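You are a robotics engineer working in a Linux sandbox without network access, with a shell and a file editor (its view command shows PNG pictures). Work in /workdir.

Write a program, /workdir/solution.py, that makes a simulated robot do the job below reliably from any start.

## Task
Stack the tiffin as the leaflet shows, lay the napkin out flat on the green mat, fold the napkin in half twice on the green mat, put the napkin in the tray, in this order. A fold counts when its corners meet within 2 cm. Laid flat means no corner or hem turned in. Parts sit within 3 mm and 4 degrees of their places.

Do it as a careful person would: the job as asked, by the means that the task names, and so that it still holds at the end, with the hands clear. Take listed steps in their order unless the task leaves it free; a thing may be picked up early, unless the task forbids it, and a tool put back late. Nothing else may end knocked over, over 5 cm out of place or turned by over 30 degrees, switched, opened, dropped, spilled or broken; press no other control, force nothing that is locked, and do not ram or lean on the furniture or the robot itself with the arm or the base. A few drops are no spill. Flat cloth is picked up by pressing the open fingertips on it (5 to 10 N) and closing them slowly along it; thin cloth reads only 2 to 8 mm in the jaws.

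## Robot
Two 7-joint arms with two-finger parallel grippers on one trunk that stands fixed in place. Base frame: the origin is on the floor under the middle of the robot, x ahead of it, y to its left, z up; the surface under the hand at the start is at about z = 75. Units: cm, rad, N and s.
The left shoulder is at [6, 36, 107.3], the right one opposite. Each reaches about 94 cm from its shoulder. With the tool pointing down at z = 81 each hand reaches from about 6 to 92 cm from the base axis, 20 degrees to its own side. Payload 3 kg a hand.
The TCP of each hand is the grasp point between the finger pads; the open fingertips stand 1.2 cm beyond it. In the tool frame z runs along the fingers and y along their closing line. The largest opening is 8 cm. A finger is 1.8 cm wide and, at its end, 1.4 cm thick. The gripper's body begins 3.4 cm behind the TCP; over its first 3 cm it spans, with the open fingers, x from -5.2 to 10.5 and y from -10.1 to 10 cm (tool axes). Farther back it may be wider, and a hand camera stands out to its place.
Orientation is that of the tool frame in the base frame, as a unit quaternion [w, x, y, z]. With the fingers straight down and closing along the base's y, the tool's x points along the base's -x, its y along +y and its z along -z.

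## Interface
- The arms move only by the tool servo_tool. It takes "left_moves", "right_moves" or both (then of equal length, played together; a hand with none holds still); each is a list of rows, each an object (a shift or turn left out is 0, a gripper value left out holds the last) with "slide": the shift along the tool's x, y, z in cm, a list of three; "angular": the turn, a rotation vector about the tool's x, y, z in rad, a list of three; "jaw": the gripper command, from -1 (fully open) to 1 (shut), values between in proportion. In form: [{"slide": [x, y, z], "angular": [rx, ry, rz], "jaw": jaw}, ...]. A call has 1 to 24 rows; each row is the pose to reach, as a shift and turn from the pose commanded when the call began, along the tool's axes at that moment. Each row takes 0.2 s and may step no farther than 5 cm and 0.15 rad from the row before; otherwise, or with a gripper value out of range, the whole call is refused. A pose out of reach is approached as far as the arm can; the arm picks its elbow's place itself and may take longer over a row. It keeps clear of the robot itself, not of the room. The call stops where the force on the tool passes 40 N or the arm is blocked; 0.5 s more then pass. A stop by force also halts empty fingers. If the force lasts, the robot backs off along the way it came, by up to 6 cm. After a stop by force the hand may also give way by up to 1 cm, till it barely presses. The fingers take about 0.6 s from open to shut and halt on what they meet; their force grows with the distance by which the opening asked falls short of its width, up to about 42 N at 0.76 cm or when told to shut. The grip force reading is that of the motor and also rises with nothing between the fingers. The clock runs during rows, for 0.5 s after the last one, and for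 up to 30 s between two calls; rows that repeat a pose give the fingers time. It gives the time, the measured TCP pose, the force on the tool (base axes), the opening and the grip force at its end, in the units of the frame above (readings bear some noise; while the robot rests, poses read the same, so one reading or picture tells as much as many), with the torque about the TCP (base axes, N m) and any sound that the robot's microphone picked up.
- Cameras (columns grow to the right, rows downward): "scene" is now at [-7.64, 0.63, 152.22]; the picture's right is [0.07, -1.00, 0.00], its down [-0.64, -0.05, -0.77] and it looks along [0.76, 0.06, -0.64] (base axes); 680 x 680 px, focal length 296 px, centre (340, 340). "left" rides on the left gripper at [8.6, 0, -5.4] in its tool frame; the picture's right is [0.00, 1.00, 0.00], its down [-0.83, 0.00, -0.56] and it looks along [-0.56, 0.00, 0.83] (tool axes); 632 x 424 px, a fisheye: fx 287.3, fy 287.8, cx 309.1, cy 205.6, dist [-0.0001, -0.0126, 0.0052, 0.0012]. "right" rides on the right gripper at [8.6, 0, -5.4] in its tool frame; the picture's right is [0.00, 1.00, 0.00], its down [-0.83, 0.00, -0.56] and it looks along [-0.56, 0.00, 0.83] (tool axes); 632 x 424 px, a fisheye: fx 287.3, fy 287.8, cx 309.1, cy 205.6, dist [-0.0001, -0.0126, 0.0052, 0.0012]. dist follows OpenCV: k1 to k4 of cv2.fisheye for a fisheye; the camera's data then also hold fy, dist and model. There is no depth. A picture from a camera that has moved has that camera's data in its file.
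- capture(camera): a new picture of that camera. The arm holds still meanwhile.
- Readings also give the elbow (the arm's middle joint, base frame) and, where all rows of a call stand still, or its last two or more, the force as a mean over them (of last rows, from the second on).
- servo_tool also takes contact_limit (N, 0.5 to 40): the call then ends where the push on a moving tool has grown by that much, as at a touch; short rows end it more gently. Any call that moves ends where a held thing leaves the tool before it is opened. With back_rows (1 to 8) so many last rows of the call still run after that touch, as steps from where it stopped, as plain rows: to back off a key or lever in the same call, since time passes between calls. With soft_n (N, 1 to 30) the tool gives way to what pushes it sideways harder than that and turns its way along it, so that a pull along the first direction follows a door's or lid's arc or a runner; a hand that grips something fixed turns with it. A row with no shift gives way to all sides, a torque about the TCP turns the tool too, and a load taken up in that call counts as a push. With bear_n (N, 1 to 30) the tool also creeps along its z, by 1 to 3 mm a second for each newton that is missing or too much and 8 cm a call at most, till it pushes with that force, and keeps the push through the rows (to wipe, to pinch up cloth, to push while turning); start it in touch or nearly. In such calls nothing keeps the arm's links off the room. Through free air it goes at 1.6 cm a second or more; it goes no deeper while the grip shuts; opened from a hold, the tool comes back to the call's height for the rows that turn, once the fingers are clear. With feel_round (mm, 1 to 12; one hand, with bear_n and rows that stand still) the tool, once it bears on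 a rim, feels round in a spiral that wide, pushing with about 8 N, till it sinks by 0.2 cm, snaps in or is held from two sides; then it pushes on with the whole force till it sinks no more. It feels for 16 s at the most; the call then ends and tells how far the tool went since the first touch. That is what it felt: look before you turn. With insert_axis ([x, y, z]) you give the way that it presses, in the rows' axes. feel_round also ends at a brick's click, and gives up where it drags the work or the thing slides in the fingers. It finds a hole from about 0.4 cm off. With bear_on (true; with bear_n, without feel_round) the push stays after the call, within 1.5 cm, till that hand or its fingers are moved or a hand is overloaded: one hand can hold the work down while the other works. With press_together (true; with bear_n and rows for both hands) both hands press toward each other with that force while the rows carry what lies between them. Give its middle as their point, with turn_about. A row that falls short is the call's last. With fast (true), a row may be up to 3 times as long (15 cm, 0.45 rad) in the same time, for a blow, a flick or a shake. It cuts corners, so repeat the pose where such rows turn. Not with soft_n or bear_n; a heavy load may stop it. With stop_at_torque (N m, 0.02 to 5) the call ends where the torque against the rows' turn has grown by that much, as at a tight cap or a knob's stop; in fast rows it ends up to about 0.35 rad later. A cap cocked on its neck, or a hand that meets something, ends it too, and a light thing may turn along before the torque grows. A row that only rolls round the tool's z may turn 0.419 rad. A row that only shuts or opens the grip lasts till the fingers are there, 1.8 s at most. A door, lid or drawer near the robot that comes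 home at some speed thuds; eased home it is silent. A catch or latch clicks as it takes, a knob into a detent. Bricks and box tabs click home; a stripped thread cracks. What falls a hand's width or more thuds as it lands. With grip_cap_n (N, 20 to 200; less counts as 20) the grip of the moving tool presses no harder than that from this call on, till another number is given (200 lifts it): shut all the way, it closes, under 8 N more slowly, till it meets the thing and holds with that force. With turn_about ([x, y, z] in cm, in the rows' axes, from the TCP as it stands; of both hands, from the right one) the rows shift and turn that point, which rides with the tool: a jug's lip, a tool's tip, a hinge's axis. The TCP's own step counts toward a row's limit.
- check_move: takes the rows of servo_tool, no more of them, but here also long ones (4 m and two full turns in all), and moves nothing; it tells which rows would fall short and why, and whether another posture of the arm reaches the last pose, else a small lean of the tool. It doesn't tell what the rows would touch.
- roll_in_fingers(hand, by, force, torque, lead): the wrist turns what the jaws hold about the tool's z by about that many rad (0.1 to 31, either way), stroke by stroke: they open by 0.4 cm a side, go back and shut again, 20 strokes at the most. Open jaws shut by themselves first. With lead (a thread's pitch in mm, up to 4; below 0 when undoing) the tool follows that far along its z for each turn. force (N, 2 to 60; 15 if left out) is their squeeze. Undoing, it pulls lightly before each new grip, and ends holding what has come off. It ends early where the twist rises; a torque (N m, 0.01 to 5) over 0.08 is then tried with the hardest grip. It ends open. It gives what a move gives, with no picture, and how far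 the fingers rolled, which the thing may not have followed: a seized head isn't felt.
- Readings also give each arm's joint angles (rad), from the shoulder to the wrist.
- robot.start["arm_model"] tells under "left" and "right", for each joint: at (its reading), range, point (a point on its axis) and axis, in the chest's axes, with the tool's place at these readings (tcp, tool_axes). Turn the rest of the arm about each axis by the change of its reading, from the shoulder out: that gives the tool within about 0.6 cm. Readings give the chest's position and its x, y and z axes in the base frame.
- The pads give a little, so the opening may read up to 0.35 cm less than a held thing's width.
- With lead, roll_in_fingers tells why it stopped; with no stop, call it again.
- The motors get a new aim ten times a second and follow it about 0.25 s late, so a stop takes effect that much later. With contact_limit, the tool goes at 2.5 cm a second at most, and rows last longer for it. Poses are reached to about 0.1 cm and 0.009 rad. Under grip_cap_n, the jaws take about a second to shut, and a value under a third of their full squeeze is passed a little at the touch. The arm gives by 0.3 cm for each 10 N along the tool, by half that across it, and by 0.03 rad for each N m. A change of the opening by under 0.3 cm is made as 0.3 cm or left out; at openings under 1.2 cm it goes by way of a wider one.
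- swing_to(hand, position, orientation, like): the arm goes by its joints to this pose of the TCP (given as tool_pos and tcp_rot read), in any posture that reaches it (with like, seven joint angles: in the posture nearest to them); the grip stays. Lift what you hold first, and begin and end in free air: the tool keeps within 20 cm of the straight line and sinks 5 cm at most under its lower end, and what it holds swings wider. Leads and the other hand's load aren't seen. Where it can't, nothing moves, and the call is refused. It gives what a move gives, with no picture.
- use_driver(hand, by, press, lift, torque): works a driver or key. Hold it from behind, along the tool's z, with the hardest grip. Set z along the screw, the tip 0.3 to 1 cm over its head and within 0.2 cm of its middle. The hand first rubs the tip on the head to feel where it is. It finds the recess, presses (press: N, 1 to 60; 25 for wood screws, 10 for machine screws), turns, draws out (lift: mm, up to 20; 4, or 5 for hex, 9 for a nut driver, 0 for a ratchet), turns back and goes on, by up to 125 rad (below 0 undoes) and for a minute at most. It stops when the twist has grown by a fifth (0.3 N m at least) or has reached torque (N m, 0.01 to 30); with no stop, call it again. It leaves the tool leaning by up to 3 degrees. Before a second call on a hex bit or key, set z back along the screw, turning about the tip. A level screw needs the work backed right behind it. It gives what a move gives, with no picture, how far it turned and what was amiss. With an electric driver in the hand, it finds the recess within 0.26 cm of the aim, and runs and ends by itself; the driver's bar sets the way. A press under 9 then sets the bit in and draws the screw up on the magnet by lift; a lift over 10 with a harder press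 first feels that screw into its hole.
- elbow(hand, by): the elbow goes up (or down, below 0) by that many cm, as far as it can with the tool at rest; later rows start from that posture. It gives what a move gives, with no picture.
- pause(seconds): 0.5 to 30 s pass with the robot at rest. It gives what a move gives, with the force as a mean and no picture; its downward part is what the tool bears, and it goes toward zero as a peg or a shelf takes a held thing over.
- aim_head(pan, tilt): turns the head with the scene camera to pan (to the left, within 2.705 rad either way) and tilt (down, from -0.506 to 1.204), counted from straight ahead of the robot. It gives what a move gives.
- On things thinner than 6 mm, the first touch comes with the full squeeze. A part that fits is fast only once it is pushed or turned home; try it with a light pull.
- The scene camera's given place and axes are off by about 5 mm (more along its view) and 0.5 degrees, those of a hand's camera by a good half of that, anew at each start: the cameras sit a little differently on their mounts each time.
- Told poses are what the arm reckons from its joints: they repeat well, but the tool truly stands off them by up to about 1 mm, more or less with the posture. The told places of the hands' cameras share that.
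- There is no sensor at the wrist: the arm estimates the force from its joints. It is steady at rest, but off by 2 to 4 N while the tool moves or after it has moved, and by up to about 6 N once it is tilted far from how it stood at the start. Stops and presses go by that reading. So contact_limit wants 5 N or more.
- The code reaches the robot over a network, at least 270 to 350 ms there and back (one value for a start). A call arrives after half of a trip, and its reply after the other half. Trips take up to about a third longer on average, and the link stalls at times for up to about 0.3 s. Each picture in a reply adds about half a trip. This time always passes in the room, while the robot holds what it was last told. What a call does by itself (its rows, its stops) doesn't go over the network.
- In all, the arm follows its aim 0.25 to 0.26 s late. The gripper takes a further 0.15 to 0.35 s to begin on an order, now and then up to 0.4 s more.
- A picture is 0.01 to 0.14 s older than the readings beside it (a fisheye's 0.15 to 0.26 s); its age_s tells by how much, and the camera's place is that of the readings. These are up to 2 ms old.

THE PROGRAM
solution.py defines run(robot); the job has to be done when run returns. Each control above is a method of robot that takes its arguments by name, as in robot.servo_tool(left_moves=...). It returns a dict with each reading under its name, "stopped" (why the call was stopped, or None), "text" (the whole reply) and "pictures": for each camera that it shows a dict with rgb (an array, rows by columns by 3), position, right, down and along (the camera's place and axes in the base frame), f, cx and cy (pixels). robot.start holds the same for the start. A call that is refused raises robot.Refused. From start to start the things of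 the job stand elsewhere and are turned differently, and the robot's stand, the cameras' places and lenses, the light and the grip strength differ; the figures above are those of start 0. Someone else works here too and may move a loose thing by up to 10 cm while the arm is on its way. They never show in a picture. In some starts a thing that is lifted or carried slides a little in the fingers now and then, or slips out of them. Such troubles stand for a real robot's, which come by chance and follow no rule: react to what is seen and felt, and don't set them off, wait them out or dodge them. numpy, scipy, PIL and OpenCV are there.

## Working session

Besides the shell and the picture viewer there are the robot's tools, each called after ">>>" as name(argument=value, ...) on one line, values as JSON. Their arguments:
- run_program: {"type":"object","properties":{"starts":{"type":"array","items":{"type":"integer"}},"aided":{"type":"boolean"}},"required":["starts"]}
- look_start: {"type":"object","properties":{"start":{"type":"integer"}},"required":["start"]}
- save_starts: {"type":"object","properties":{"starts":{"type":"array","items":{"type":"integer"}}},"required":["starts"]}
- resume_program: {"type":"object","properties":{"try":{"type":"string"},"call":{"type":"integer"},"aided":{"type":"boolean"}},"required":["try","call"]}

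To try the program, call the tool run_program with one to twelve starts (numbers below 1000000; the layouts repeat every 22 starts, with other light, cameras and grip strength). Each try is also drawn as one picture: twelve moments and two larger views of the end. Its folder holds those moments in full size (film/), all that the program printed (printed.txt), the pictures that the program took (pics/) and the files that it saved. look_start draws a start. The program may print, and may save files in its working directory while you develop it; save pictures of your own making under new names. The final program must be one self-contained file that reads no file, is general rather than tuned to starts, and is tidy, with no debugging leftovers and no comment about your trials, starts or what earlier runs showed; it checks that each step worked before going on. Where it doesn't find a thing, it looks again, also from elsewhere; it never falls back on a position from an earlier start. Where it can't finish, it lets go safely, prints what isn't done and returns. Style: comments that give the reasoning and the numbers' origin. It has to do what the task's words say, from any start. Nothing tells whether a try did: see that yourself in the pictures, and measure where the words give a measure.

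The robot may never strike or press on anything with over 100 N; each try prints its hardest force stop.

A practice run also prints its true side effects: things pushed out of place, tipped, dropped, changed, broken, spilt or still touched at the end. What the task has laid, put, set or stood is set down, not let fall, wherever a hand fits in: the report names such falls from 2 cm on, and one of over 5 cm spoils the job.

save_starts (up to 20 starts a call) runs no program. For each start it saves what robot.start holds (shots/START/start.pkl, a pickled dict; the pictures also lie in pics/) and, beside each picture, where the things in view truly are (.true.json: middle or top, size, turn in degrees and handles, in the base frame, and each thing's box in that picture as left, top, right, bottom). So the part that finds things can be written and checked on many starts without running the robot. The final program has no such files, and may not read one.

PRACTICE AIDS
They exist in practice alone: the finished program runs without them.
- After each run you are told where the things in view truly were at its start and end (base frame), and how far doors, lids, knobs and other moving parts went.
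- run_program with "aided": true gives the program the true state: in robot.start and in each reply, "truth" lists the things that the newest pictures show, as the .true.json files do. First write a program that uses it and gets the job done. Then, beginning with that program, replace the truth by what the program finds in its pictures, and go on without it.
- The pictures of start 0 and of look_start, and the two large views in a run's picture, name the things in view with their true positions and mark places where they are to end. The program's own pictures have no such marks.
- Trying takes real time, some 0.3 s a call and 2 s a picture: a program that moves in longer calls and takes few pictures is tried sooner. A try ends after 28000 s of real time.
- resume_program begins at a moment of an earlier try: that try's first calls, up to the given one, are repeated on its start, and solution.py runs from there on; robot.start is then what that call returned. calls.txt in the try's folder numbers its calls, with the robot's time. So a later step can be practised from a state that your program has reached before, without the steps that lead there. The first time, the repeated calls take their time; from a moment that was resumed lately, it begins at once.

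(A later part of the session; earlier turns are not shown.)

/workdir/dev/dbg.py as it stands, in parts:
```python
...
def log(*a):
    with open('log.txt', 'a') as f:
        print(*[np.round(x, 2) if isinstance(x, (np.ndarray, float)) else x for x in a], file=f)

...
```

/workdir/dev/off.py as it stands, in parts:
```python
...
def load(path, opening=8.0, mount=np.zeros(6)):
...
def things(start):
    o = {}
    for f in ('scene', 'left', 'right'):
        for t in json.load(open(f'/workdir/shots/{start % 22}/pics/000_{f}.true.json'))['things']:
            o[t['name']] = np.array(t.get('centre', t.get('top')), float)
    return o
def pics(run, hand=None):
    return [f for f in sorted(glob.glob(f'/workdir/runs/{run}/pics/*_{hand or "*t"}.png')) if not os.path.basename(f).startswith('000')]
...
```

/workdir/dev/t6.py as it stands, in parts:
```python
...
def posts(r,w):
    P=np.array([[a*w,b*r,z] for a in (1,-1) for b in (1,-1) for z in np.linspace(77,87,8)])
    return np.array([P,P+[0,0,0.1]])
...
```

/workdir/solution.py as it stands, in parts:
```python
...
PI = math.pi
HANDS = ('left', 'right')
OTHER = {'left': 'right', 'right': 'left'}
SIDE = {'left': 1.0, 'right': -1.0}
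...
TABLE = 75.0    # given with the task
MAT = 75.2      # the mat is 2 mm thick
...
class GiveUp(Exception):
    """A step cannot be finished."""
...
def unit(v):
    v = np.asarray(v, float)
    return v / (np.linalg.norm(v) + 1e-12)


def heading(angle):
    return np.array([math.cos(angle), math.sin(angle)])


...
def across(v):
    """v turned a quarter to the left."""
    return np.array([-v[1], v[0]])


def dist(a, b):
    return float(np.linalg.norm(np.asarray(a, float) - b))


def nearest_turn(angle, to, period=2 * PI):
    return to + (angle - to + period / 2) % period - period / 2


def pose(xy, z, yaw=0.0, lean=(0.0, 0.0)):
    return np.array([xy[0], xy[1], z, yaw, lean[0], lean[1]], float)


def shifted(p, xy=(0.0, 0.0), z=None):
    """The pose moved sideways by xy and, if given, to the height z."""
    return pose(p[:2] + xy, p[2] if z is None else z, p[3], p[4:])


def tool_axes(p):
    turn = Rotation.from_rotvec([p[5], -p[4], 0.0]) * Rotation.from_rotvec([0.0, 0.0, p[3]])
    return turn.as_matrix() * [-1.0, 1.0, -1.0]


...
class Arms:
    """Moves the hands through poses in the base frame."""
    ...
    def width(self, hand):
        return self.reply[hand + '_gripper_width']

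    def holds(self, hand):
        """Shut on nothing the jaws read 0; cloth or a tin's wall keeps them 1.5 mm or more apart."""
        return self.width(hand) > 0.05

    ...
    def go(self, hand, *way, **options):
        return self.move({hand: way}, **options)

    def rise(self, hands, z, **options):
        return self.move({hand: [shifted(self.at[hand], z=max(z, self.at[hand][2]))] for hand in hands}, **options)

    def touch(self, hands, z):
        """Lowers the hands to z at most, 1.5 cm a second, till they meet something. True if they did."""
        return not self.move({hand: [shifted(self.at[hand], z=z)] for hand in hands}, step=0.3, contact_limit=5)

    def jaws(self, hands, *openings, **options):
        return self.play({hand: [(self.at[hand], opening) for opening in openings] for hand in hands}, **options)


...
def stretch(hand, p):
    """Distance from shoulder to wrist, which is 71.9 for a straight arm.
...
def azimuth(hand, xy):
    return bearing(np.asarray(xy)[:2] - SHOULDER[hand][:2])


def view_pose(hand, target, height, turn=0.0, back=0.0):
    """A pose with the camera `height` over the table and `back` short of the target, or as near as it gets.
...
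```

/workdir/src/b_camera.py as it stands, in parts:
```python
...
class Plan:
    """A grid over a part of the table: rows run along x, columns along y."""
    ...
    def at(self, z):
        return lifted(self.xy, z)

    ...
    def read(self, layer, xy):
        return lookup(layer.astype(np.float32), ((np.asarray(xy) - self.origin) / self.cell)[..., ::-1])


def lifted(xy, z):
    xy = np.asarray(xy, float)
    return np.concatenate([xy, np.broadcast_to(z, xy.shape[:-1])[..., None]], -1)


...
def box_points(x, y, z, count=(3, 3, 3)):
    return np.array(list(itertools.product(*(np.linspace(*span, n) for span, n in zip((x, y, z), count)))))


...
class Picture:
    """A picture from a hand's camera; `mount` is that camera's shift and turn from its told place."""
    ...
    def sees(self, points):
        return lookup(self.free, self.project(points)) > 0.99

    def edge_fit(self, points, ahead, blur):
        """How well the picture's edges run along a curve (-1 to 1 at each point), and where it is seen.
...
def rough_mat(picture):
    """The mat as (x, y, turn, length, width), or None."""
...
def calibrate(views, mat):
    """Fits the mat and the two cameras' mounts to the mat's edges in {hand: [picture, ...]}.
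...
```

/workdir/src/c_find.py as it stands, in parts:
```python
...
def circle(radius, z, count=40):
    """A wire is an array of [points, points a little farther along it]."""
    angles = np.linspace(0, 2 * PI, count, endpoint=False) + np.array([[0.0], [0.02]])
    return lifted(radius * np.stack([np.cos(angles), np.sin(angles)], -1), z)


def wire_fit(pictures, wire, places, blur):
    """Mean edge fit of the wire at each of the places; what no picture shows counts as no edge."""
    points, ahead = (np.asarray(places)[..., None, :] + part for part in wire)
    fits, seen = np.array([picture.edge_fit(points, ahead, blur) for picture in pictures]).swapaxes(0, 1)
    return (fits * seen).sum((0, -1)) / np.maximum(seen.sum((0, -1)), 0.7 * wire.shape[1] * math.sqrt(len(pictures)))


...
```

View /workdir/v/a.png

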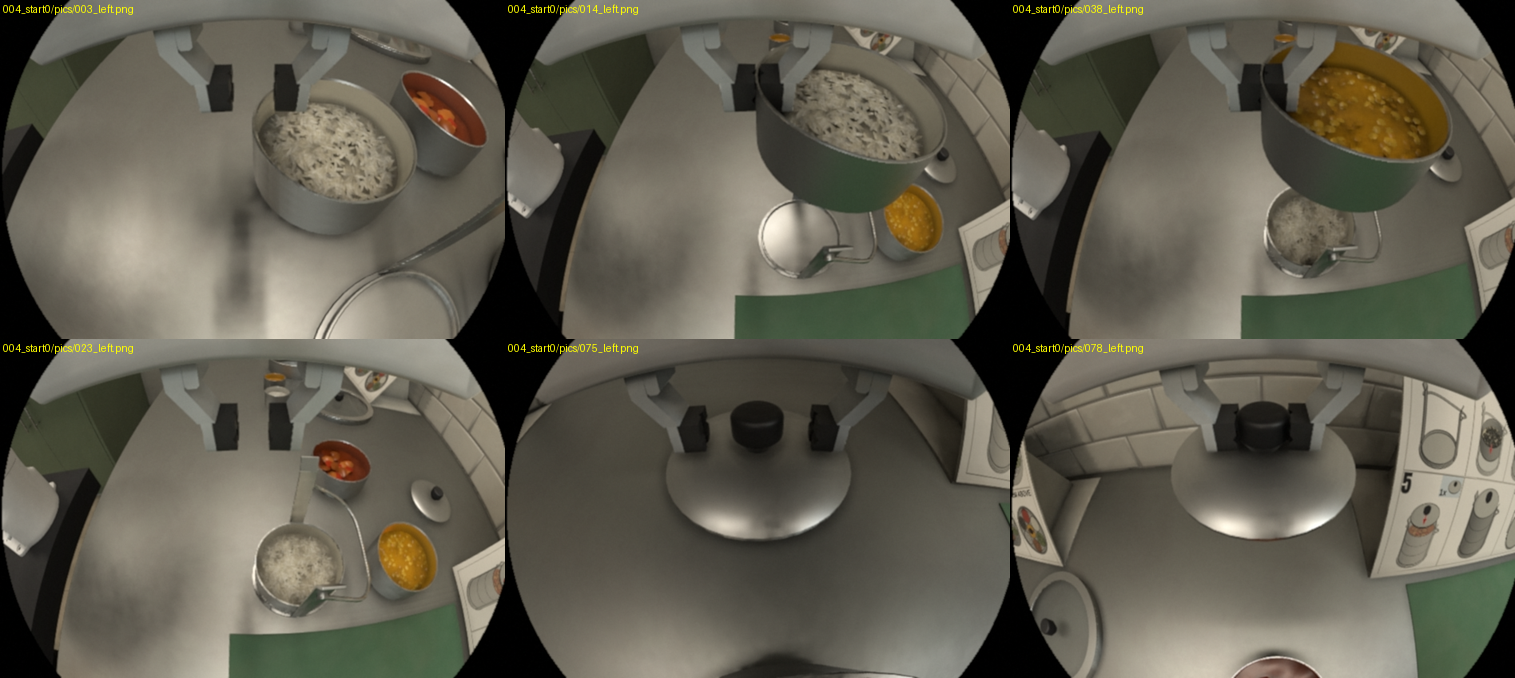

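```bash
cd /workdir && cat > dev/t7.py <<'E'
exec(open('/workdir/dev/off.py').read())
import pickle, time
C = pickle.load(open('/workdir/dev/cal039.pkl', 'rb'))
m=C[0][1]['left']
T=things(0)
def scan(p,c,us,vs):
    print(p.path[-8:],p.hand_pose,c); print('       ',' '.join('%3d'%round(100*u) for u in us))
    for v in vs:
        R=[]
        for u in us:
            near=Plan(c,0.3,0.03).xy.reshape(-1,2); f=wire_fit([p],circle(u,v,80),lifted(near,0.),0.6); R.append((f.max(),near[f.argmax()]-c))
        print('  %.2f'%v,' '.join('%3d'%round(100*x[0]) for x in R), max(R,key=lambda x:x[0])[1])
p=load('/workdir/runs/004_start0/pics/003_left',2,m); scan(p,T['rice tin'][:2],np.arange(4.45,4.95,.05),[79.4,79.6,79.8])
p=load('/workdir/runs/004_start0/pics/038_left',0.2,m); scan(p,p.hand_pose[:2]+[4.7,0],np.arange(4.45,4.95,.05),p.hand_pose[2]+np.array([0,0.2,0.4,0.6]))
p=load('/workdir/runs/004_start0/pics/075_left',5,m); scan(p,T['tiffin lid'][:2],np.arange(4.55,5.05,.05),[75.6,75.7,75.8,75.9])
E
python3 dev/t7.py; grep TRUE runs/004_start0/printed.txt | head -30; python3 -c "
import json
for t in json.load(open('/workdir/shots/0/pics/000_scene.true.json'))['things']:
    if 'ti' in t['name'] or 'tray' in t['name']: print(t)"
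```

```text
003_left [50.22 39.42 82.04  1.57 -0.    0.01] [54.9 39.4]
        445 450 455 460 465 470 475 480 485 490
  79.40  33  37  40  42  46  42  40  44  43  34 [-0.18  0.18]
  79.60  39  44  46  41  41  43  42  37  29  28 [-0.27  0.  ]
  79.80  40  39  43  43  40  33  27  22  20  18 [-0.21 -0.21]
038_left [53.37 26.98 96.06  1.57 -0.    0.01] [58.07 26.98]
        445 450 455 460 465 470 475 480 485 490
  96.06  39  41  44  40  41  42  35  28  27  26 [0.15 0.3 ]
  96.26  44  45  43  43  41  39  36  32  34  22 [-0.09  0.09]
  96.46  38  34  32  32  33  34  32  31  30  24 [-0.3  -0.24]
  96.66  31  30  27  25  22  21  20  19  19  19 [-0.3  -0.27]
075_left [85.01 38.57 78.02 -0.    0.    0.  ] [85.  38.6]
        455 460 465 470 475 480 485 490 495 500
  75.60  26  28  30  32  35  37  27  19  19  20 [0.3  0.06]
  75.70  28  30  33  36  41  46  39  28  26  24 [0.3  0.06]
  75.80  31  33  36  42  49  51  43  31  30  27 [0.27 0.06]
  75.90  33  38  43  49  49  46  40  33  30  28 [0.12 0.06]
   TRUE rice tin [54.9, 39.4, 77.3] 0 [75.0, 79.6] -90.0
   TRUE rice tin [54.8, 39.4, 77.3] 0 [75.0, 79.6] -90.0
   TRUE rice tin [54.8, 39.4, 81.1] 0 [78.7, 83.4] -90.0
   TRUE rice tin [57.9, 27.0, 94.1] 0 [91.8, 96.4] -90.0
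   TRUE tiffin carrier [58.7, 27.0, 82.0] 0 [75.0, 89.0] -90.0
   TRUE rice tin [57.9, 27.0, 79.2] 0 [76.9, 81.5] -90.0
   TRUE tiffin carrier [58.7, 27.0, 82.0] 0 [75.0, 89.0] -90.0
   TRUE rice tin [58.0, 27.0, 77.6] 0 [75.3, 79.9] -90.0
   TRUE tiffin carrier [58.6, 27.0, 82.0] 0 [75.0, 89.0] -90.0
   TRUE rice tin [58.0, 27.0, 77.6] 0 [75.3, 79.9] -90.0
   TRUE tiffin carrier [58.6, 27.0, 82.0] 0 [75.0, 89.0] -90.0
   TRUE dal tin [72.2, 27.0, 77.3] 0 [75.0, 79.6] -91.0
   TRUE dal tin [72.2, 27.0, 77.3] 0 [75.0, 79.6] -90.0
   TRUE dal tin [72.2, 27.0, 81.1] 0 [78.8, 83.4] -90.0
   TRUE dal tin [58.0, 27.0, 94.1] 1 [91.8, 96.5] 45.0
   TRUE tiffin carrier [58.6, 27.0, 82.0] 0 [75.0, 89.0] -90.0
   TRUE dal tin [57.9, 27.0, 83.3] 1 [80.9, 85.6] 45.0
   TRUE tiffin carrier [58.6, 27.0, 82.0] 0 [75.0, 89.0] -90.0
   TRUE dal tin [58.0, 27.0, 81.5] 0 [79.2, 83.8] 45.0
   TRUE tiffin carrier [58.6, 27.0, 82.0] 0 [75.0, 89.0] -90.0
   TRUE dal tin [57.9, 27.0, 81.5] 0 [79.2, 83.8] 45.0
   TRUE tiffin carrier [58.6, 27.0, 82.0] 0 [75.0, 89.0] -90.0
   TRUE stew tin [70.8, 37.6, 77.3] 0 [75.0, 79.6] -84.0
   TRUE stew tin [70.8, 37.6, 77.3] 0 [75.0, 79.6] -84.0
   TRUE stew tin [70.8, 37.6, 77.3] 0 [75.0, 79.6] -84.0
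   TRUE stew tin [70.8, 37.6, 77.3] 0 [75.0, 79.6] -84.0
   TRUE tiffin carrier [58.6, 27.0, 82.0] 0 [75.0, 89.0] -90.0
   TRUE stew tin [70.8, 37.6, 77.3] 0 [75.0, 79.6] -84.0
   TRUE tiffin carrier [58.6, 27.0, 82.0] 0 [75.0, 89.0] -90.0
   TRUE stew tin [70.8, 37.6, 77.3] 0 [75.0, 79.6] -84.0
{'name': 'rice tin', 'centre': [54.9, 39.4, 77.3], 'size': [9.6, 9.6, 4.6], 'yaw': -90.0, 'tilt': 0, 'foot_top_z': [75.0, 79.6], 'box': [220, 373, 252, 403]}
{'name': 'dal tin', 'centre': [72.2, 27.0, 77.3], 'size': [9.6, 9.6, 4.6], 'yaw': -91.0, 'tilt': 0, 'foot_top_z': [75.0, 79.6], 'box': [271, 341, 298, 367]}
{'name': 'stew tin', 'centre': [66.4, 43.2, 77.3], 'size': [9.6, 9.6, 4.6], 'yaw': -89.0, 'tilt': 0, 'foot_top_z': [75.0, 79.6], 'box': [222, 350, 252, 375]}
{'name': 'tiffin lid', 'centre': [85.0, 38.6, 76.7], 'size': [9.6, 9.6, 3.5], 'yaw': -87.0, 'tilt': 0, 'foot_top_z': [75.0, 78.5], 'box': [252, 327, 276, 343]}
{'name': 'tray', 'top': [56.5, -30.0, 75.5], 'size': [19.8, 19.8], 'yaw': -106.0}
{'name': 'tiffin carrier', 'centre': [58.7, 27.0, 82.0], 'size': [11.3, 11.7, 14.0], 'yaw': -90.0, 'tilt': 0, 'foot_top_z': [75.0, 89.0], 'box': [252, 355, 292, 399]}
{'name': 'tray', 'centre': [56.5, -30.0, 76.4], 'size': [21.0, 21.0, 2.8], 'yaw': -106.0, 'tilt': 0, 'foot_top_z': [75.0, 77.8], 'box': [411, 366, 486, 435]}
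```

```bash
cd /workdir && cat > src/c_find.py <<'E'


# ---------------------------------------------------------------- finding things by their edges

def circle(radius, z, count=32):
    """A wire is an array of [points, points a little farther along it]."""
    angles = np.linspace(0, 2 * PI, count, endpoint=False) + np.array([[0.0], [0.02]])
    return lifted(radius * np.stack([np.cos(angles), np.sin(angles)], -1), z)


def line(start, end, count=8):
    points = np.linspace(start, end, count)
    return np.array([points, points + 0.1 * unit(points[-1] - points[0])])


def joined(*wires):
    return np.concatenate(wires, axis=1)


def turned(points, angle):
    return points @ Rotation.from_rotvec([0.0, 0.0, angle]).as_matrix().T


def wire_fit(pictures, wire, places, blur):
    """Mean edge fit of the wire at each of the places; what no picture shows counts as no edge."""
    points, ahead = (np.asarray(places)[..., None, :] + part for part in wire)
    fits, seen = np.array([picture.edge_fit(points, ahead, blur) for picture in pictures]).swapaxes(0, 1)
    return (fits * seen).sum((0, -1)) / np.maximum(seen.sum((0, -1)), 0.7 * wire.shape[1] * math.sqrt(len(pictures)))


def best_places(pictures, wire, centre, half, count=1, z=TABLE):
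    """The places within `half` of the centre where the wire fits best, as [(fit, xy), ...]."""
    xy = Plan(centre, half, 0.3).xy
    fit = np.array([wire_fit(pictures, wire, lifted(row, z), 2.0) for row in xy])
    peaks = np.argwhere(fit == ndimage.maximum_filter(fit, 11))
    found = []
    for peak in peaks[np.argsort(-fit[tuple(peaks.T)])[:count]]:
        near = Plan(xy[tuple(peak)], 0.35, 0.05).xy.reshape(-1, 2)
        close = wire_fit(pictures, wire, lifted(near, z), 0.8)
        found.append((close.max(), near[close.argmax()]))
    return sorted(found, key=lambda place: -place[0])


def fit_in_space(picture, wire, guess):
    """Fit, place and tilt (a rotation vector) of a nearly level wire that lies within 1.2 cm of the guess."""
    def tilted(values):
        return wire @ Rotation.from_rotvec([values[3] / 5, values[4] / 5, 0.0]).as_matrix().T

    places = guess + box_points(*[(-1.2, 1.2)] * 3, count=(13, 13, 13))
    values = np.r_[places[wire_fit([picture], wire, places, 4.0).argmax()], 0.0, 0.0]
    for blur in (4.0, 2.0, 1.0):
        best = optimize.minimize(lambda v: -wire_fit([picture], tilted(v), v[:3], blur), values, method='Nelder-Mead',
                                 options={'initial_simplex': values + np.eye(6, 5) * blur / 15, 'xatol': 0.01})
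        values = best.x
    return -best.fun, values[:3], values[3:] / 5


def colour_at(pictures, xy, radius, z):
    """The usual colour on a level circle, over all the pictures that show it."""
    points = circle(radius, z)[0] + lifted(xy, 0.0)
    colours = np.concatenate([picture.colours(points)[picture.sees(points)] for picture in pictures])
    return np.median(colours, 0) + 1 if len(colours) else np.ones(3)
E
cat > src/d_cell.py <<'E'


# ---------------------------------------------------------------- the robot at its table

OVER = 97.0     # a hand at this height clears the stacked tiffin (90.5), even with a tin (4.6) hanging from it


def hand_boxes(opening):
    """Middles and half sizes of boxes round the fingers, knuckles, body, camera and wrist (tool frame)."""
    y = opening / 2
    spans = np.array([((-1.0, 1.0), (-y - 1.5, y + 1.5), (-1.0, 1.2)),
                      ((-1.3, 1.3), (-y - 3.6, y + 3.6), (-3.4, -1.0)),
                      ((-5.2, 5.2), (-10.1, 10.1), (-13.0, -3.4)),
                      ((5.2, 10.5), (-3.5, 3.5), (-10.0, -3.4)),
                      ((-6.0, 6.0), (-6.0, 6.0), (-30.0, -13.0))])
    return spans.mean(2), np.ptp(spans, axis=2) / 2


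def reaches(hand, p):
    """The arm is not quite straight, and its last joint (-3.65 to 2.08 on the left) is off its stops."""
    return stretch(hand, p) < 70.5 and -3.3 < SIDE[hand] * (p[3] - azimuth(hand, p)) < 1.85


class Cell:
    """Takes pictures, knows what stands where, and keeps the hands clear of it."""

    def __init__(self, robot):
        self.arms = Arms(robot)
        self.mounts = {hand: np.zeros(6) for hand in HANDS}
        self.mat = None
        self.obstacles = {}

    def picture(self, hand):
        data = self.arms.robot.capture(camera=hand)['pictures'][hand]
        return Picture(data, self.arms.at[hand], self.arms.width(hand), self.mounts[hand])

    def clearance(self, p, opening, ignore=()):
        """The least distance from a hand in this pose to the known things."""
        points = np.concatenate([points for name, points in self.obstacles.items() if name not in ignore])
        middles, halves = hand_boxes(opening)
        beyond = np.abs(((points - p[:3]) @ tool_axes(p))[:, None] - middles) - halves
        return np.linalg.norm(np.maximum(beyond, 0.0), axis=-1).min()

    @staticmethod
    def parked(hand):
        return pose((38.0, 58.0 * SIDE[hand]), 104.0)

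    def travel(self, hand, goal, **options):
        """Goes up, across and down to the goal. The other hand gets out of the way first."""
        arms, other = self.arms, OTHER[hand]
        if dist(arms.at[other][:3], self.parked(other)[:3]) > 1:
            arms.go(other, shifted(arms.at[other], z=max(arms.at[other][2], OVER)), self.parked(other))
        ends = [shifted(p, z=max(p[2], OVER)) for p in (arms.at[hand], goal)]
        return arms.go(hand, *ends, goal, **options)

    def look(self, hand, target, height=30.0, turn=0.0, back=9.0):
        self.travel(hand, view_pose(hand, np.asarray(target, float), height, turn, back), opening=8)
        return self.picture(hand)

    def survey(self):
        """Finds the mat and, by its edges seen from several sides, how the hands' cameras are mounted."""
        for hand, y in (('left', 8), ('right', -25), ('left', 40), ('right', 0)):
            mat = rough_mat(self.look(hand, (64, y), 38, back=14))
            if mat is None:
                continue
            views = {hand: self.mat_views(hand, mat) for hand in (hand, OTHER[hand])}
            self.mat, self.mounts, quality = calibrate(views, mat)
            if quality > 0.7:
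                break
        else:
            raise GiveUp('the green mat is not to be seen')
        # The leaflet stands right behind the mat, is up to 4 cm wider on a side and leans back 0.6 cm a cm.
        leaflet = box_points((0, 0), (-23, 23), (0, 27), count=(1, 24, 14))
        leaflet[:, 0] = self.mat[3] / 2 + 0.4 + 0.6 * leaflet[:, 2]
        self.obstacles['leaflet'] = turned(leaflet, self.mat[2]) + lifted(self.mat[:2], TABLE)

    def mat_views(self, hand, mat):
        """Two views from above and two from close by: only near and far together tell a shift from a turn."""
        pictures = [self.look(hand, mat[:2], turn=turn) for turn in (-SIDE[hand], SIDE[hand])]
        near_edge = mat[:2] - heading(mat[2]) * (mat[3] / 2 - 1)
        for turn in (0.8, -0.8):
            low = pose(near_edge, MAT + 5, mat[2] + turn)
            if len(pictures) == 2:
                self.travel(hand, low)
            else:
                self.arms.go(hand, low)
            pictures.append(self.picture(hand))
        return pictures
E
cat > src/e_tiffin.py <<'E'


# ---------------------------------------------------------------- the tiffin

# The order is the leaflet's. Sizes were measured in pictures and by touch; heights count from the table.
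PARTS = ('rice tin', 'dal tin', 'stew tin', 'lid')
WALL = 4.7          # radius of the middle of a tin's wall
NEST = 3.9          # a tin is 4.6 high and sinks 0.7 into the one below
FLOOR = 0.3         # the carrier's base plate
CARRIER = joined(circle(4.52, 0.4), line((6.1, -2.5, 7.5), (6.1, 2.5, 7.5)),     # base and bail; posts along y
                 *(line((x, y, 2.0), (x, y, 12.0)) for x in (-0.8, 0.8) for y in (-5.0, 5.0)))


class Kind:
    """How a tin or the lid looks and is held. `rim` is the wire of its edge, which lies `height` over its foot."""

    def __init__(self, rim, height, radius, grip, opening):
        self.rim, self.height, self.radius, self.grip, self.opening = rim, height, radius, grip, opening


# A tin is pinched by its wall, with the fingertips just short of the food; the lid by its knob (2.3 wide).
TIN = Kind(joined(circle(4.6, 0.0), circle(4.8, -0.05)), height=4.55, radius=WALL, grip=4.2, opening=2.0)
LID = Kind(circle(4.78, 0.0, 64), height=0.8, radius=0.0, grip=3.0, opening=5.0)


def kind_of(name):
    return LID if name == 'lid' else TIN


def food_in(pictures, xy):
    """Green and blue as shares of red are about 0.45 and 0.2 in stew, 0.75 and 0.2 in dal, 0.95 and 0.9 in rice."""
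    red, green, blue = colour_at(pictures, xy, 2.0, TABLE + 3.5)
    return 'rice tin' if blue > 0.6 * red else 'dal tin' if green > 0.6 * red else 'stew tin'


def has_knob(pictures, xy):
    """The black knob is about half as bright as the lid round it."""
    return colour_at(pictures, xy, 0.5, TABLE + 3.4).sum() < 0.7 * colour_at(pictures, xy, 3.0, TABLE + 1.4).sum()


def find_parts(pictures, centre, half):
    """{name: xy} of the tins and the lid on the table. True rims fit by 0.35 and more, chance ones by 0.25 at most."""
    found = {}
    for fit, xy in best_places(pictures, TIN.rim, centre, half, 6, TABLE + TIN.height):
        if fit > 0.27:
            found.setdefault(food_in(pictures, xy), xy)
    for fit, xy in best_places(pictures, LID.rim, centre, half, 6, TABLE + LID.height):
        if fit > 0.27 and has_knob(pictures, xy):
            found.setdefault('lid', xy)
    return found


def find_carrier(pictures, centre, half):
    """(fit, xy, the way that the bail hangs): the base's ring gives likely places, posts and bail settle it."""
    best = (0.0, None, 0.0)
    for _, xy in best_places(pictures, circle(4.52, 0.4), centre, half, 8):
        turns = np.arange(-PI, PI, 0.03)
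        fits = [wire_fit(pictures, turned(CARRIER, turn), lifted(xy, TABLE), 2.0) for turn in turns]
        values = np.r_[xy, turns[np.argmax(fits)]]
        fine = optimize.minimize(lambda v: -wire_fit(pictures, turned(CARRIER, v[2]), lifted(v[:2], TABLE), 0.8), values,
                                 method='Nelder-Mead', options={'initial_simplex': values + np.eye(4, 3) * [0.2, 0.2, 0.03]})
        best = max(best, (-fine.fun, fine.x[:2], fine.x[2]), key=lambda found: found[0])
    return best


class Tiffin:
    """Stacks the tins and the lid in the carrier."""

    def __init__(self, cell):
        self.cell, self.arms = cell, cell.arms
        self.hand = self.axis = self.bail = None
        self.places = {}
        self.level = 0

    def stack(self):
        self.find_carrier()
        for self.level, name in enumerate(PARTS):
            for _ in range(5):
                if name not in self.places:
                    self.find_parts()
                if name in self.places and self.put_on(name):
                    break
                self.places.clear()
            else:
                raise GiveUp(f'the {name} could not be stacked')

    def views(self, hand, centre, turns):
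        return [self.cell.look(hand, centre + shift, 32, SIDE[hand] * turn)
                for turn, shift in zip(turns, ((0, 6 * SIDE[hand]), (-9, 0), (6, -4 * SIDE[hand])))]

    def find_carrier(self):
        for turns in ((1.2, 0.0, -1.2), (-0.6, 1.6, 0.6)):
            for hand in HANDS:
                centre = self.cell.mat[:2] + (0, 30 * SIDE[hand])
                pictures = self.views(hand, centre, turns)
                fit, self.axis, self.bail = find_carrier(pictures, centre, (26, 20))
                print('carrier', fit, self.axis, self.bail)
                if fit > 0.27:
                    self.hand = hand
                    self.note_parts(pictures, centre)
                    return
        raise GiveUp('the carrier is not to be seen')

    def find_parts(self):
        for turns in ((1.2, 0.0, -1.2), (-0.6, 1.6, 0.6)):
            centre = self.cell.mat[:2] + (0, 30 * SIDE[self.hand])
            self.note_parts(self.views(self.hand, centre, turns), centre)
            if PARTS[self.level] in self.places:
                return

    def note_parts(self, pictures, centre):
        found = find_parts(pictures, centre + (0, 4 * SIDE[self.hand]), (32, 27))
        self.places = {name: xy for name, xy in found.items()
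                       if name in PARTS[self.level:] and dist(xy, self.axis) > WALL}
        print('parts', self.places)
        self.note_obstacles()

    def note_obstacles(self):
        frame = np.concatenate([box_points((-0.8, 0.8), (-5.6, 5.6), (1, 14), (2, 2, 10)),
                                box_points((1, 6.4), (-5.6, 5.6), (7, 11.5), (4, 7, 2))]
                               + [circle(4.8, FLOOR + NEST * k + 0.7)[0] for k in range(self.level + 1)])
        self.cell.obstacles['tiffin'] = turned(frame, self.bail) + lifted(self.axis, TABLE)
        for name in PARTS:
            self.cell.obstacles.pop(name, None)
        for name, xy in self.places.items():
            self.cell.obstacles[name] = np.r_[circle(4.8, kind_of(name).height)[0], [[0, 0, 3.5]]] + lifted(xy, TABLE)

    def plan(self, name):
        """The hand's poses for taking the part and for setting it in, or None.

        A tin goes in held on the side away from the bail, where the gripper's body passes between the posts.
        The lid can lie so far off that the fingers have to lean.
        """
        kind, hand, xy = kind_of(name), self.hand, self.places[name]
        seat = TABLE + FLOOR + NEST * self.level + kind.grip
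        best, best_merit = None, -math.inf
        for yaw, side, lean in itertools.product(np.arange(-4.5, 4.5, 0.13), (1, -1), (0.0, 0.2, 0.4, 0.6, -0.2, -0.4, -0.6)):
            if lean and kind is TIN:
                continue
            take = pose(xy + across(heading(yaw)) * side * kind.radius, TABLE + kind.grip, yaw, heading(yaw) * lean)
            if not reaches(hand, take):
                continue
            yaw_in = nearest_turn(self.bail + side * PI / 2, azimuth(hand, self.axis) - 0.7 * SIDE[hand])
            if kind is LID:
                yaw_in = nearest_turn(self.bail, yaw, PI)
            put = pose(self.axis - heading(self.bail) * kind.radius, seat, yaw_in, heading(yaw_in) * lean)
            gap = self.cell.clearance(take, kind.opening, ignore=(name,))
            merit = min(gap, 3.0) - 3 * abs(lean) - 0.2 * abs(yaw - yaw_in) - 0.2 * abs(yaw + 0.7 * SIDE[hand])
            if gap > 0.4 and reaches(hand, put) and merit > best_merit:
                best, best_merit = (take, put), merit
        return best

    def take(self, name):
        """Looks at the part from just above, follows it if it has moved, and grips it. Gives the plan, or None."""
        arms, hand, kind = self.arms, self.hand, kind_of(name)
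        for _ in range(3):
            plan = self.plan(name)
            if plan is None:
                return None
            self.cell.travel(hand, shifted(plan[0], z=plan[0][2] + 5), opening=kind.opening)
            picture = self.cell.picture(hand)
            fit, xy = best_places([picture], kind.rim, self.places[name], 2.0, z=TABLE + kind.height)[0]
            print('hover', name, fit, xy, self.places[name], plan)
            if fit < 0.25:
                return None
            shift, self.places[name] = xy - self.places[name], xy
            if np.linalg.norm(shift) < 0.8:
                take = shifted(plan[0], shift)
                if arms.go(hand, shifted(take, z=take[2] + 3), take, step=1.0, contact_limit=6):
                    arms.jaws([hand], 0, 0)
                    if arms.holds(hand):
                        return take, plan[1]
                    arms.jaws([hand], kind.opening)
                return None
        return None

    def put_on(self, name):
        """Takes the part to the carrier and sets it in. True if it then sits in its place."""
        arms, hand, kind = self.arms, self.hand, kind_of(name)
        plan = self.take(name)
        if plan is None:
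            return False
        take, put = plan
        rim = turned(lifted(self.places.pop(name), TABLE + kind.height) - take[:3], put[3] - take[3])
        if not self.cell.travel(hand, shifted(put, z=OVER), step=2.5) or not arms.holds(hand):
            return False
        picture = self.cell.picture(hand)
        fit, held, tilt = fit_in_space(picture, kind.rim, arms.at[hand][:3] + rim)
        print('held', name, fit, held, arms.at[hand][:3] + rim, tilt)
        if fit > 0.25:
            rim = held - arms.at[hand][:3]
        self.check_axis(picture)
        seat = lifted(self.axis, TABLE + FLOOR + NEST * self.level + kind.height) - rim
        put = pose(seat, seat[2], put[3], put[4:])
        arms.go(hand, shifted(put, z=OVER))
        arms.go(hand, shifted(put, z=put[2] + 1.2), step=1.0, contact_limit=8)
        for shift in ((0, 0), (0.25, 0), (-0.25, 0), (0, 0.25), (0, -0.25), (0, 0)):
            arms.touch([hand], put[2] - 1.0)
            print('seat', name, arms.at[hand], put)
            if arms.at[hand][2] < put[2] + 0.3 or not arms.holds(hand):
                break
            arms.go(hand, shifted(arms.at[hand], z=arms.at[hand][2] + 0.8), shifted(put, shift, arms.at[hand][2] + 0.8))
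        arms.jaws([hand], 1.5 if kind is TIN else kind.opening, None)
        arms.rise([hand], OVER, step=2.5)
        fit, centre, tilt = fit_in_space(self.cell.picture(hand), kind.rim, seat + rim)
        print('sits', name, fit, centre, seat + rim, tilt)
        self.note_obstacles()
        return True

    def check_axis(self, picture):
        if self.level:
            fit, xy = best_places([picture], TIN.rim, self.axis, 1.0, z=TABLE + FLOOR + NEST * (self.level - 1) + TIN.height)[0]
        else:
            fit, xy = best_places([picture], turned(CARRIER, self.bail), self.axis, 1.0)[0]
        print('axis', fit, xy, self.axis)
E
cat > dev/x3.py <<'E'

print = log
_pic = Cell.picture
def picture(self, hand):
    r = self.arms.robot.capture(camera=hand)
    log('  pic', self.arms.reply['time_s'], ' '.join('%s %s %s|' % (t['name'][:9], t['centre'], t.get('tilt')) for t in r.get('truth', []) if t['name'] in ('rice tin', 'dal tin', 'stew tin', 'tiffin lid', 'tiffin carrier') and 'centre' in t))
    return Picture(r['pictures'][hand], self.arms.at[hand], self.arms.width(hand), self.mounts[hand])
Cell.picture = picture
def run(robot):
    cell = Cell(robot)
    cell.survey()
    log('mat', cell.mat, *[np.round(cell.mounts[h], 4).tolist() for h in HANDS])
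    try:
        Tiffin(cell).stack()
    except GiveUp as e:
        log('GIVEUP', e)
E
cat > dev/mk.sh <<'E'
#!/bin/bash
cd /workdir; cat src/[a-y]_*.py dev/dbg.py $(for x in "$@"; do echo dev/$x.py; done) > solution.py; python3 -c "import ast;ast.parse(open('solution.py').read())"
E
dev/mk.sh x3; cat > dev/t5.py <<'E'
exec(open('/workdir/dev/off.py').read())
import pickle, time
C = pickle.load(open('/workdir/dev/cal039.pkl', 'rb'))
for s in [0, 1, 3, 5, 6, 7, 10, 12, 13, 16, 19, 21]:
    V=[load(f, 8, C[s][1]['left']) for f in pics(f'039_start{s}', 'left')][2:]
    mat=C[s][0]; T=things(s); T['tiffin carrier']=np.array([58,T['green mat'][1]+24.5,0]); T['lid']=T['tiffin lid']
    t=time.time()
    f,xy,b=find_carrier(V,mat[:2]+(0,30),(26,20)); t1=time.time()-t
    P=find_parts(V,mat[:2]+(0,34),(32,27))
    R=[load(f, 8, C[s][1]['right']) for f in pics(f'039_start{s}', 'right')][1:]
    print(s,'%.2f'%f,xy-T['tiffin carrier'][:2],'%.2f'%b,*[(k[:3],v-T[k][:2]) for k,v in P.items()],'%.1f %.1f'%(t1,time.time()-t), '%.2f'%find_carrier(R,mat[:2]+(0,-30),(26,20))[0], ['%.2f'%f for f,_ in best_places(V, TIN.rim, mat[:2]+(0,34),(32,27), 6, TABLE + TIN.height)][:4])
E
python3 dev/t5.py | sed 's/array//g'
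```

```text
0 0.44 [0.18 0.12] -0.00 ('dal', ([-0.04,  0.23])) ('ste', ([ 0.06, -0.07])) ('ric', ([0.11, 0.03])) ('lid', ([0.06, 0.08])) 1.1 3.1 0.19 ['0.48', '0.48', '0.41', '0.22']
1 0.50 [0.17 0.02] 0.00 ('dal', ([0.17, 0.06])) ('ste', ([ 0.12, -0.04])) ('ric', ([ 0.12, -0.04])) ('lid', ([0.22, 0.06])) 1.1 3.1 0.16 ['0.54', '0.50', '0.40', '0.21']
3 0.48 [ 0.04 -0.07] 0.00 ('ste', ([-0.11, -0.18])) ('dal', ([-0.06, -0.13])) ('ric', ([ 0.04, -0.28])) ('lid', ([-0.11, -0.13])) 1.0 3.0 0.18 ['0.50', '0.49', '0.40', '0.25']
5 0.47 [0.12 0.03] 0.00 ('dal', ([0.09, 0.08])) ('ste', ([ 0.04, -0.02])) ('ric', ([0.09, 0.03])) ('lid', ([0.04, 0.13])) 1.0 3.0 0.16 ['0.52', '0.48', '0.42', '0.23']
6 0.42 [-0.    0.04] -0.01 ('ste', ([ 0.18, -0.17])) ('dal', ([-0.02, -0.07])) ('ric', ([0.13, 0.08])) ('lid', ([ 0.13, -0.32])) 1.0 3.0 0.13 ['0.53', '0.51', '0.41', '0.24']
7 0.49 [0.01 0.04] 0.00 ('ste', ([-0.09, -0.09])) ('dal', ([-0.04,  0.16])) ('ric', ([-0.09, -0.09])) ('lid', ([-0.19,  0.16])) 1.0 3.0 0.14 ['0.54', '0.51', '0.41', '0.28']
10 0.49 [ 0.24 -0.08] -0.01 ('ste', ([ 0.17, -0.29])) ('ric', ([ 0.22, -0.09])) ('dal', ([ 0.07, -0.04])) ('lid', ([ 0.12, -0.29])) 1.1 3.0 0.17 ['0.48', '0.47', '0.47', '0.22']
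12 0.51 [-0.01  0.09] 0.00 ('ste', ([-0.08,  0.03])) ('dal', ([-0.08,  0.13])) ('ric', ([0.02, 0.08])) ('lid', ([-0.08,  0.13])) 1.0 2.9 0.19 ['0.53', '0.51', '0.47', '0.29']
13 0.47 [ 0.2  -0.02] -0.00 ('ste', ([ 0.14, -0.05])) ('dal', ([ 0.09, -0.1 ])) ('ric', ([ 0.14, -0.05])) ('lid', ([ 0.19, -0.05])) 1.0 2.9 0.18 ['0.52', '0.52', '0.42', '0.23']
16 0.49 [0.02 0.07] 0.00 ('ste', ([-0.03, -0.04])) ('dal', ([-0.18,  0.06])) ('ric', ([ 0.07, -0.04])) ('lid', ([-0.03, -0.04])) 1.0 2.8 0.13 ['0.54', '0.51', '0.44', '0.28']
19 0.40 [0.06 0.02] 0.00 ('dal', ([ 0.01, -0.01])) ('ste', ([ 0.11, -0.11])) ('ric', ([ 0.01, -0.01])) ('lid', ([-0.09,  0.04])) 0.9 2.7 0.22 ['0.55', '0.54', '0.47', '0.28']
21 0.48 [0.06 0.1 ] 0.00 ('dal', ([-0.04,  0.16])) ('ste', ([-0.04,  0.06])) ('ric', ([0.06, 0.06])) ('lid', ([-0.04,  0.11])) 1.0 2.9 0.18 ['0.51', '0.51', '0.40', '0.25']
```

```bash
cd /workdir && sed -i 's/True rims fit by 0.35 and more, chance ones by 0.25 at most/True rims fit by 0.4 and more, chance ones by 0.3 at most/; s/if fit > 0.27:/if fit > 0.33:/; s/if fit > 0.27 and has_knob/if fit > 0.3 and has_knob/' src/e_tiffin.py && dev/mk.sh x3
```

```text
(no output)
```

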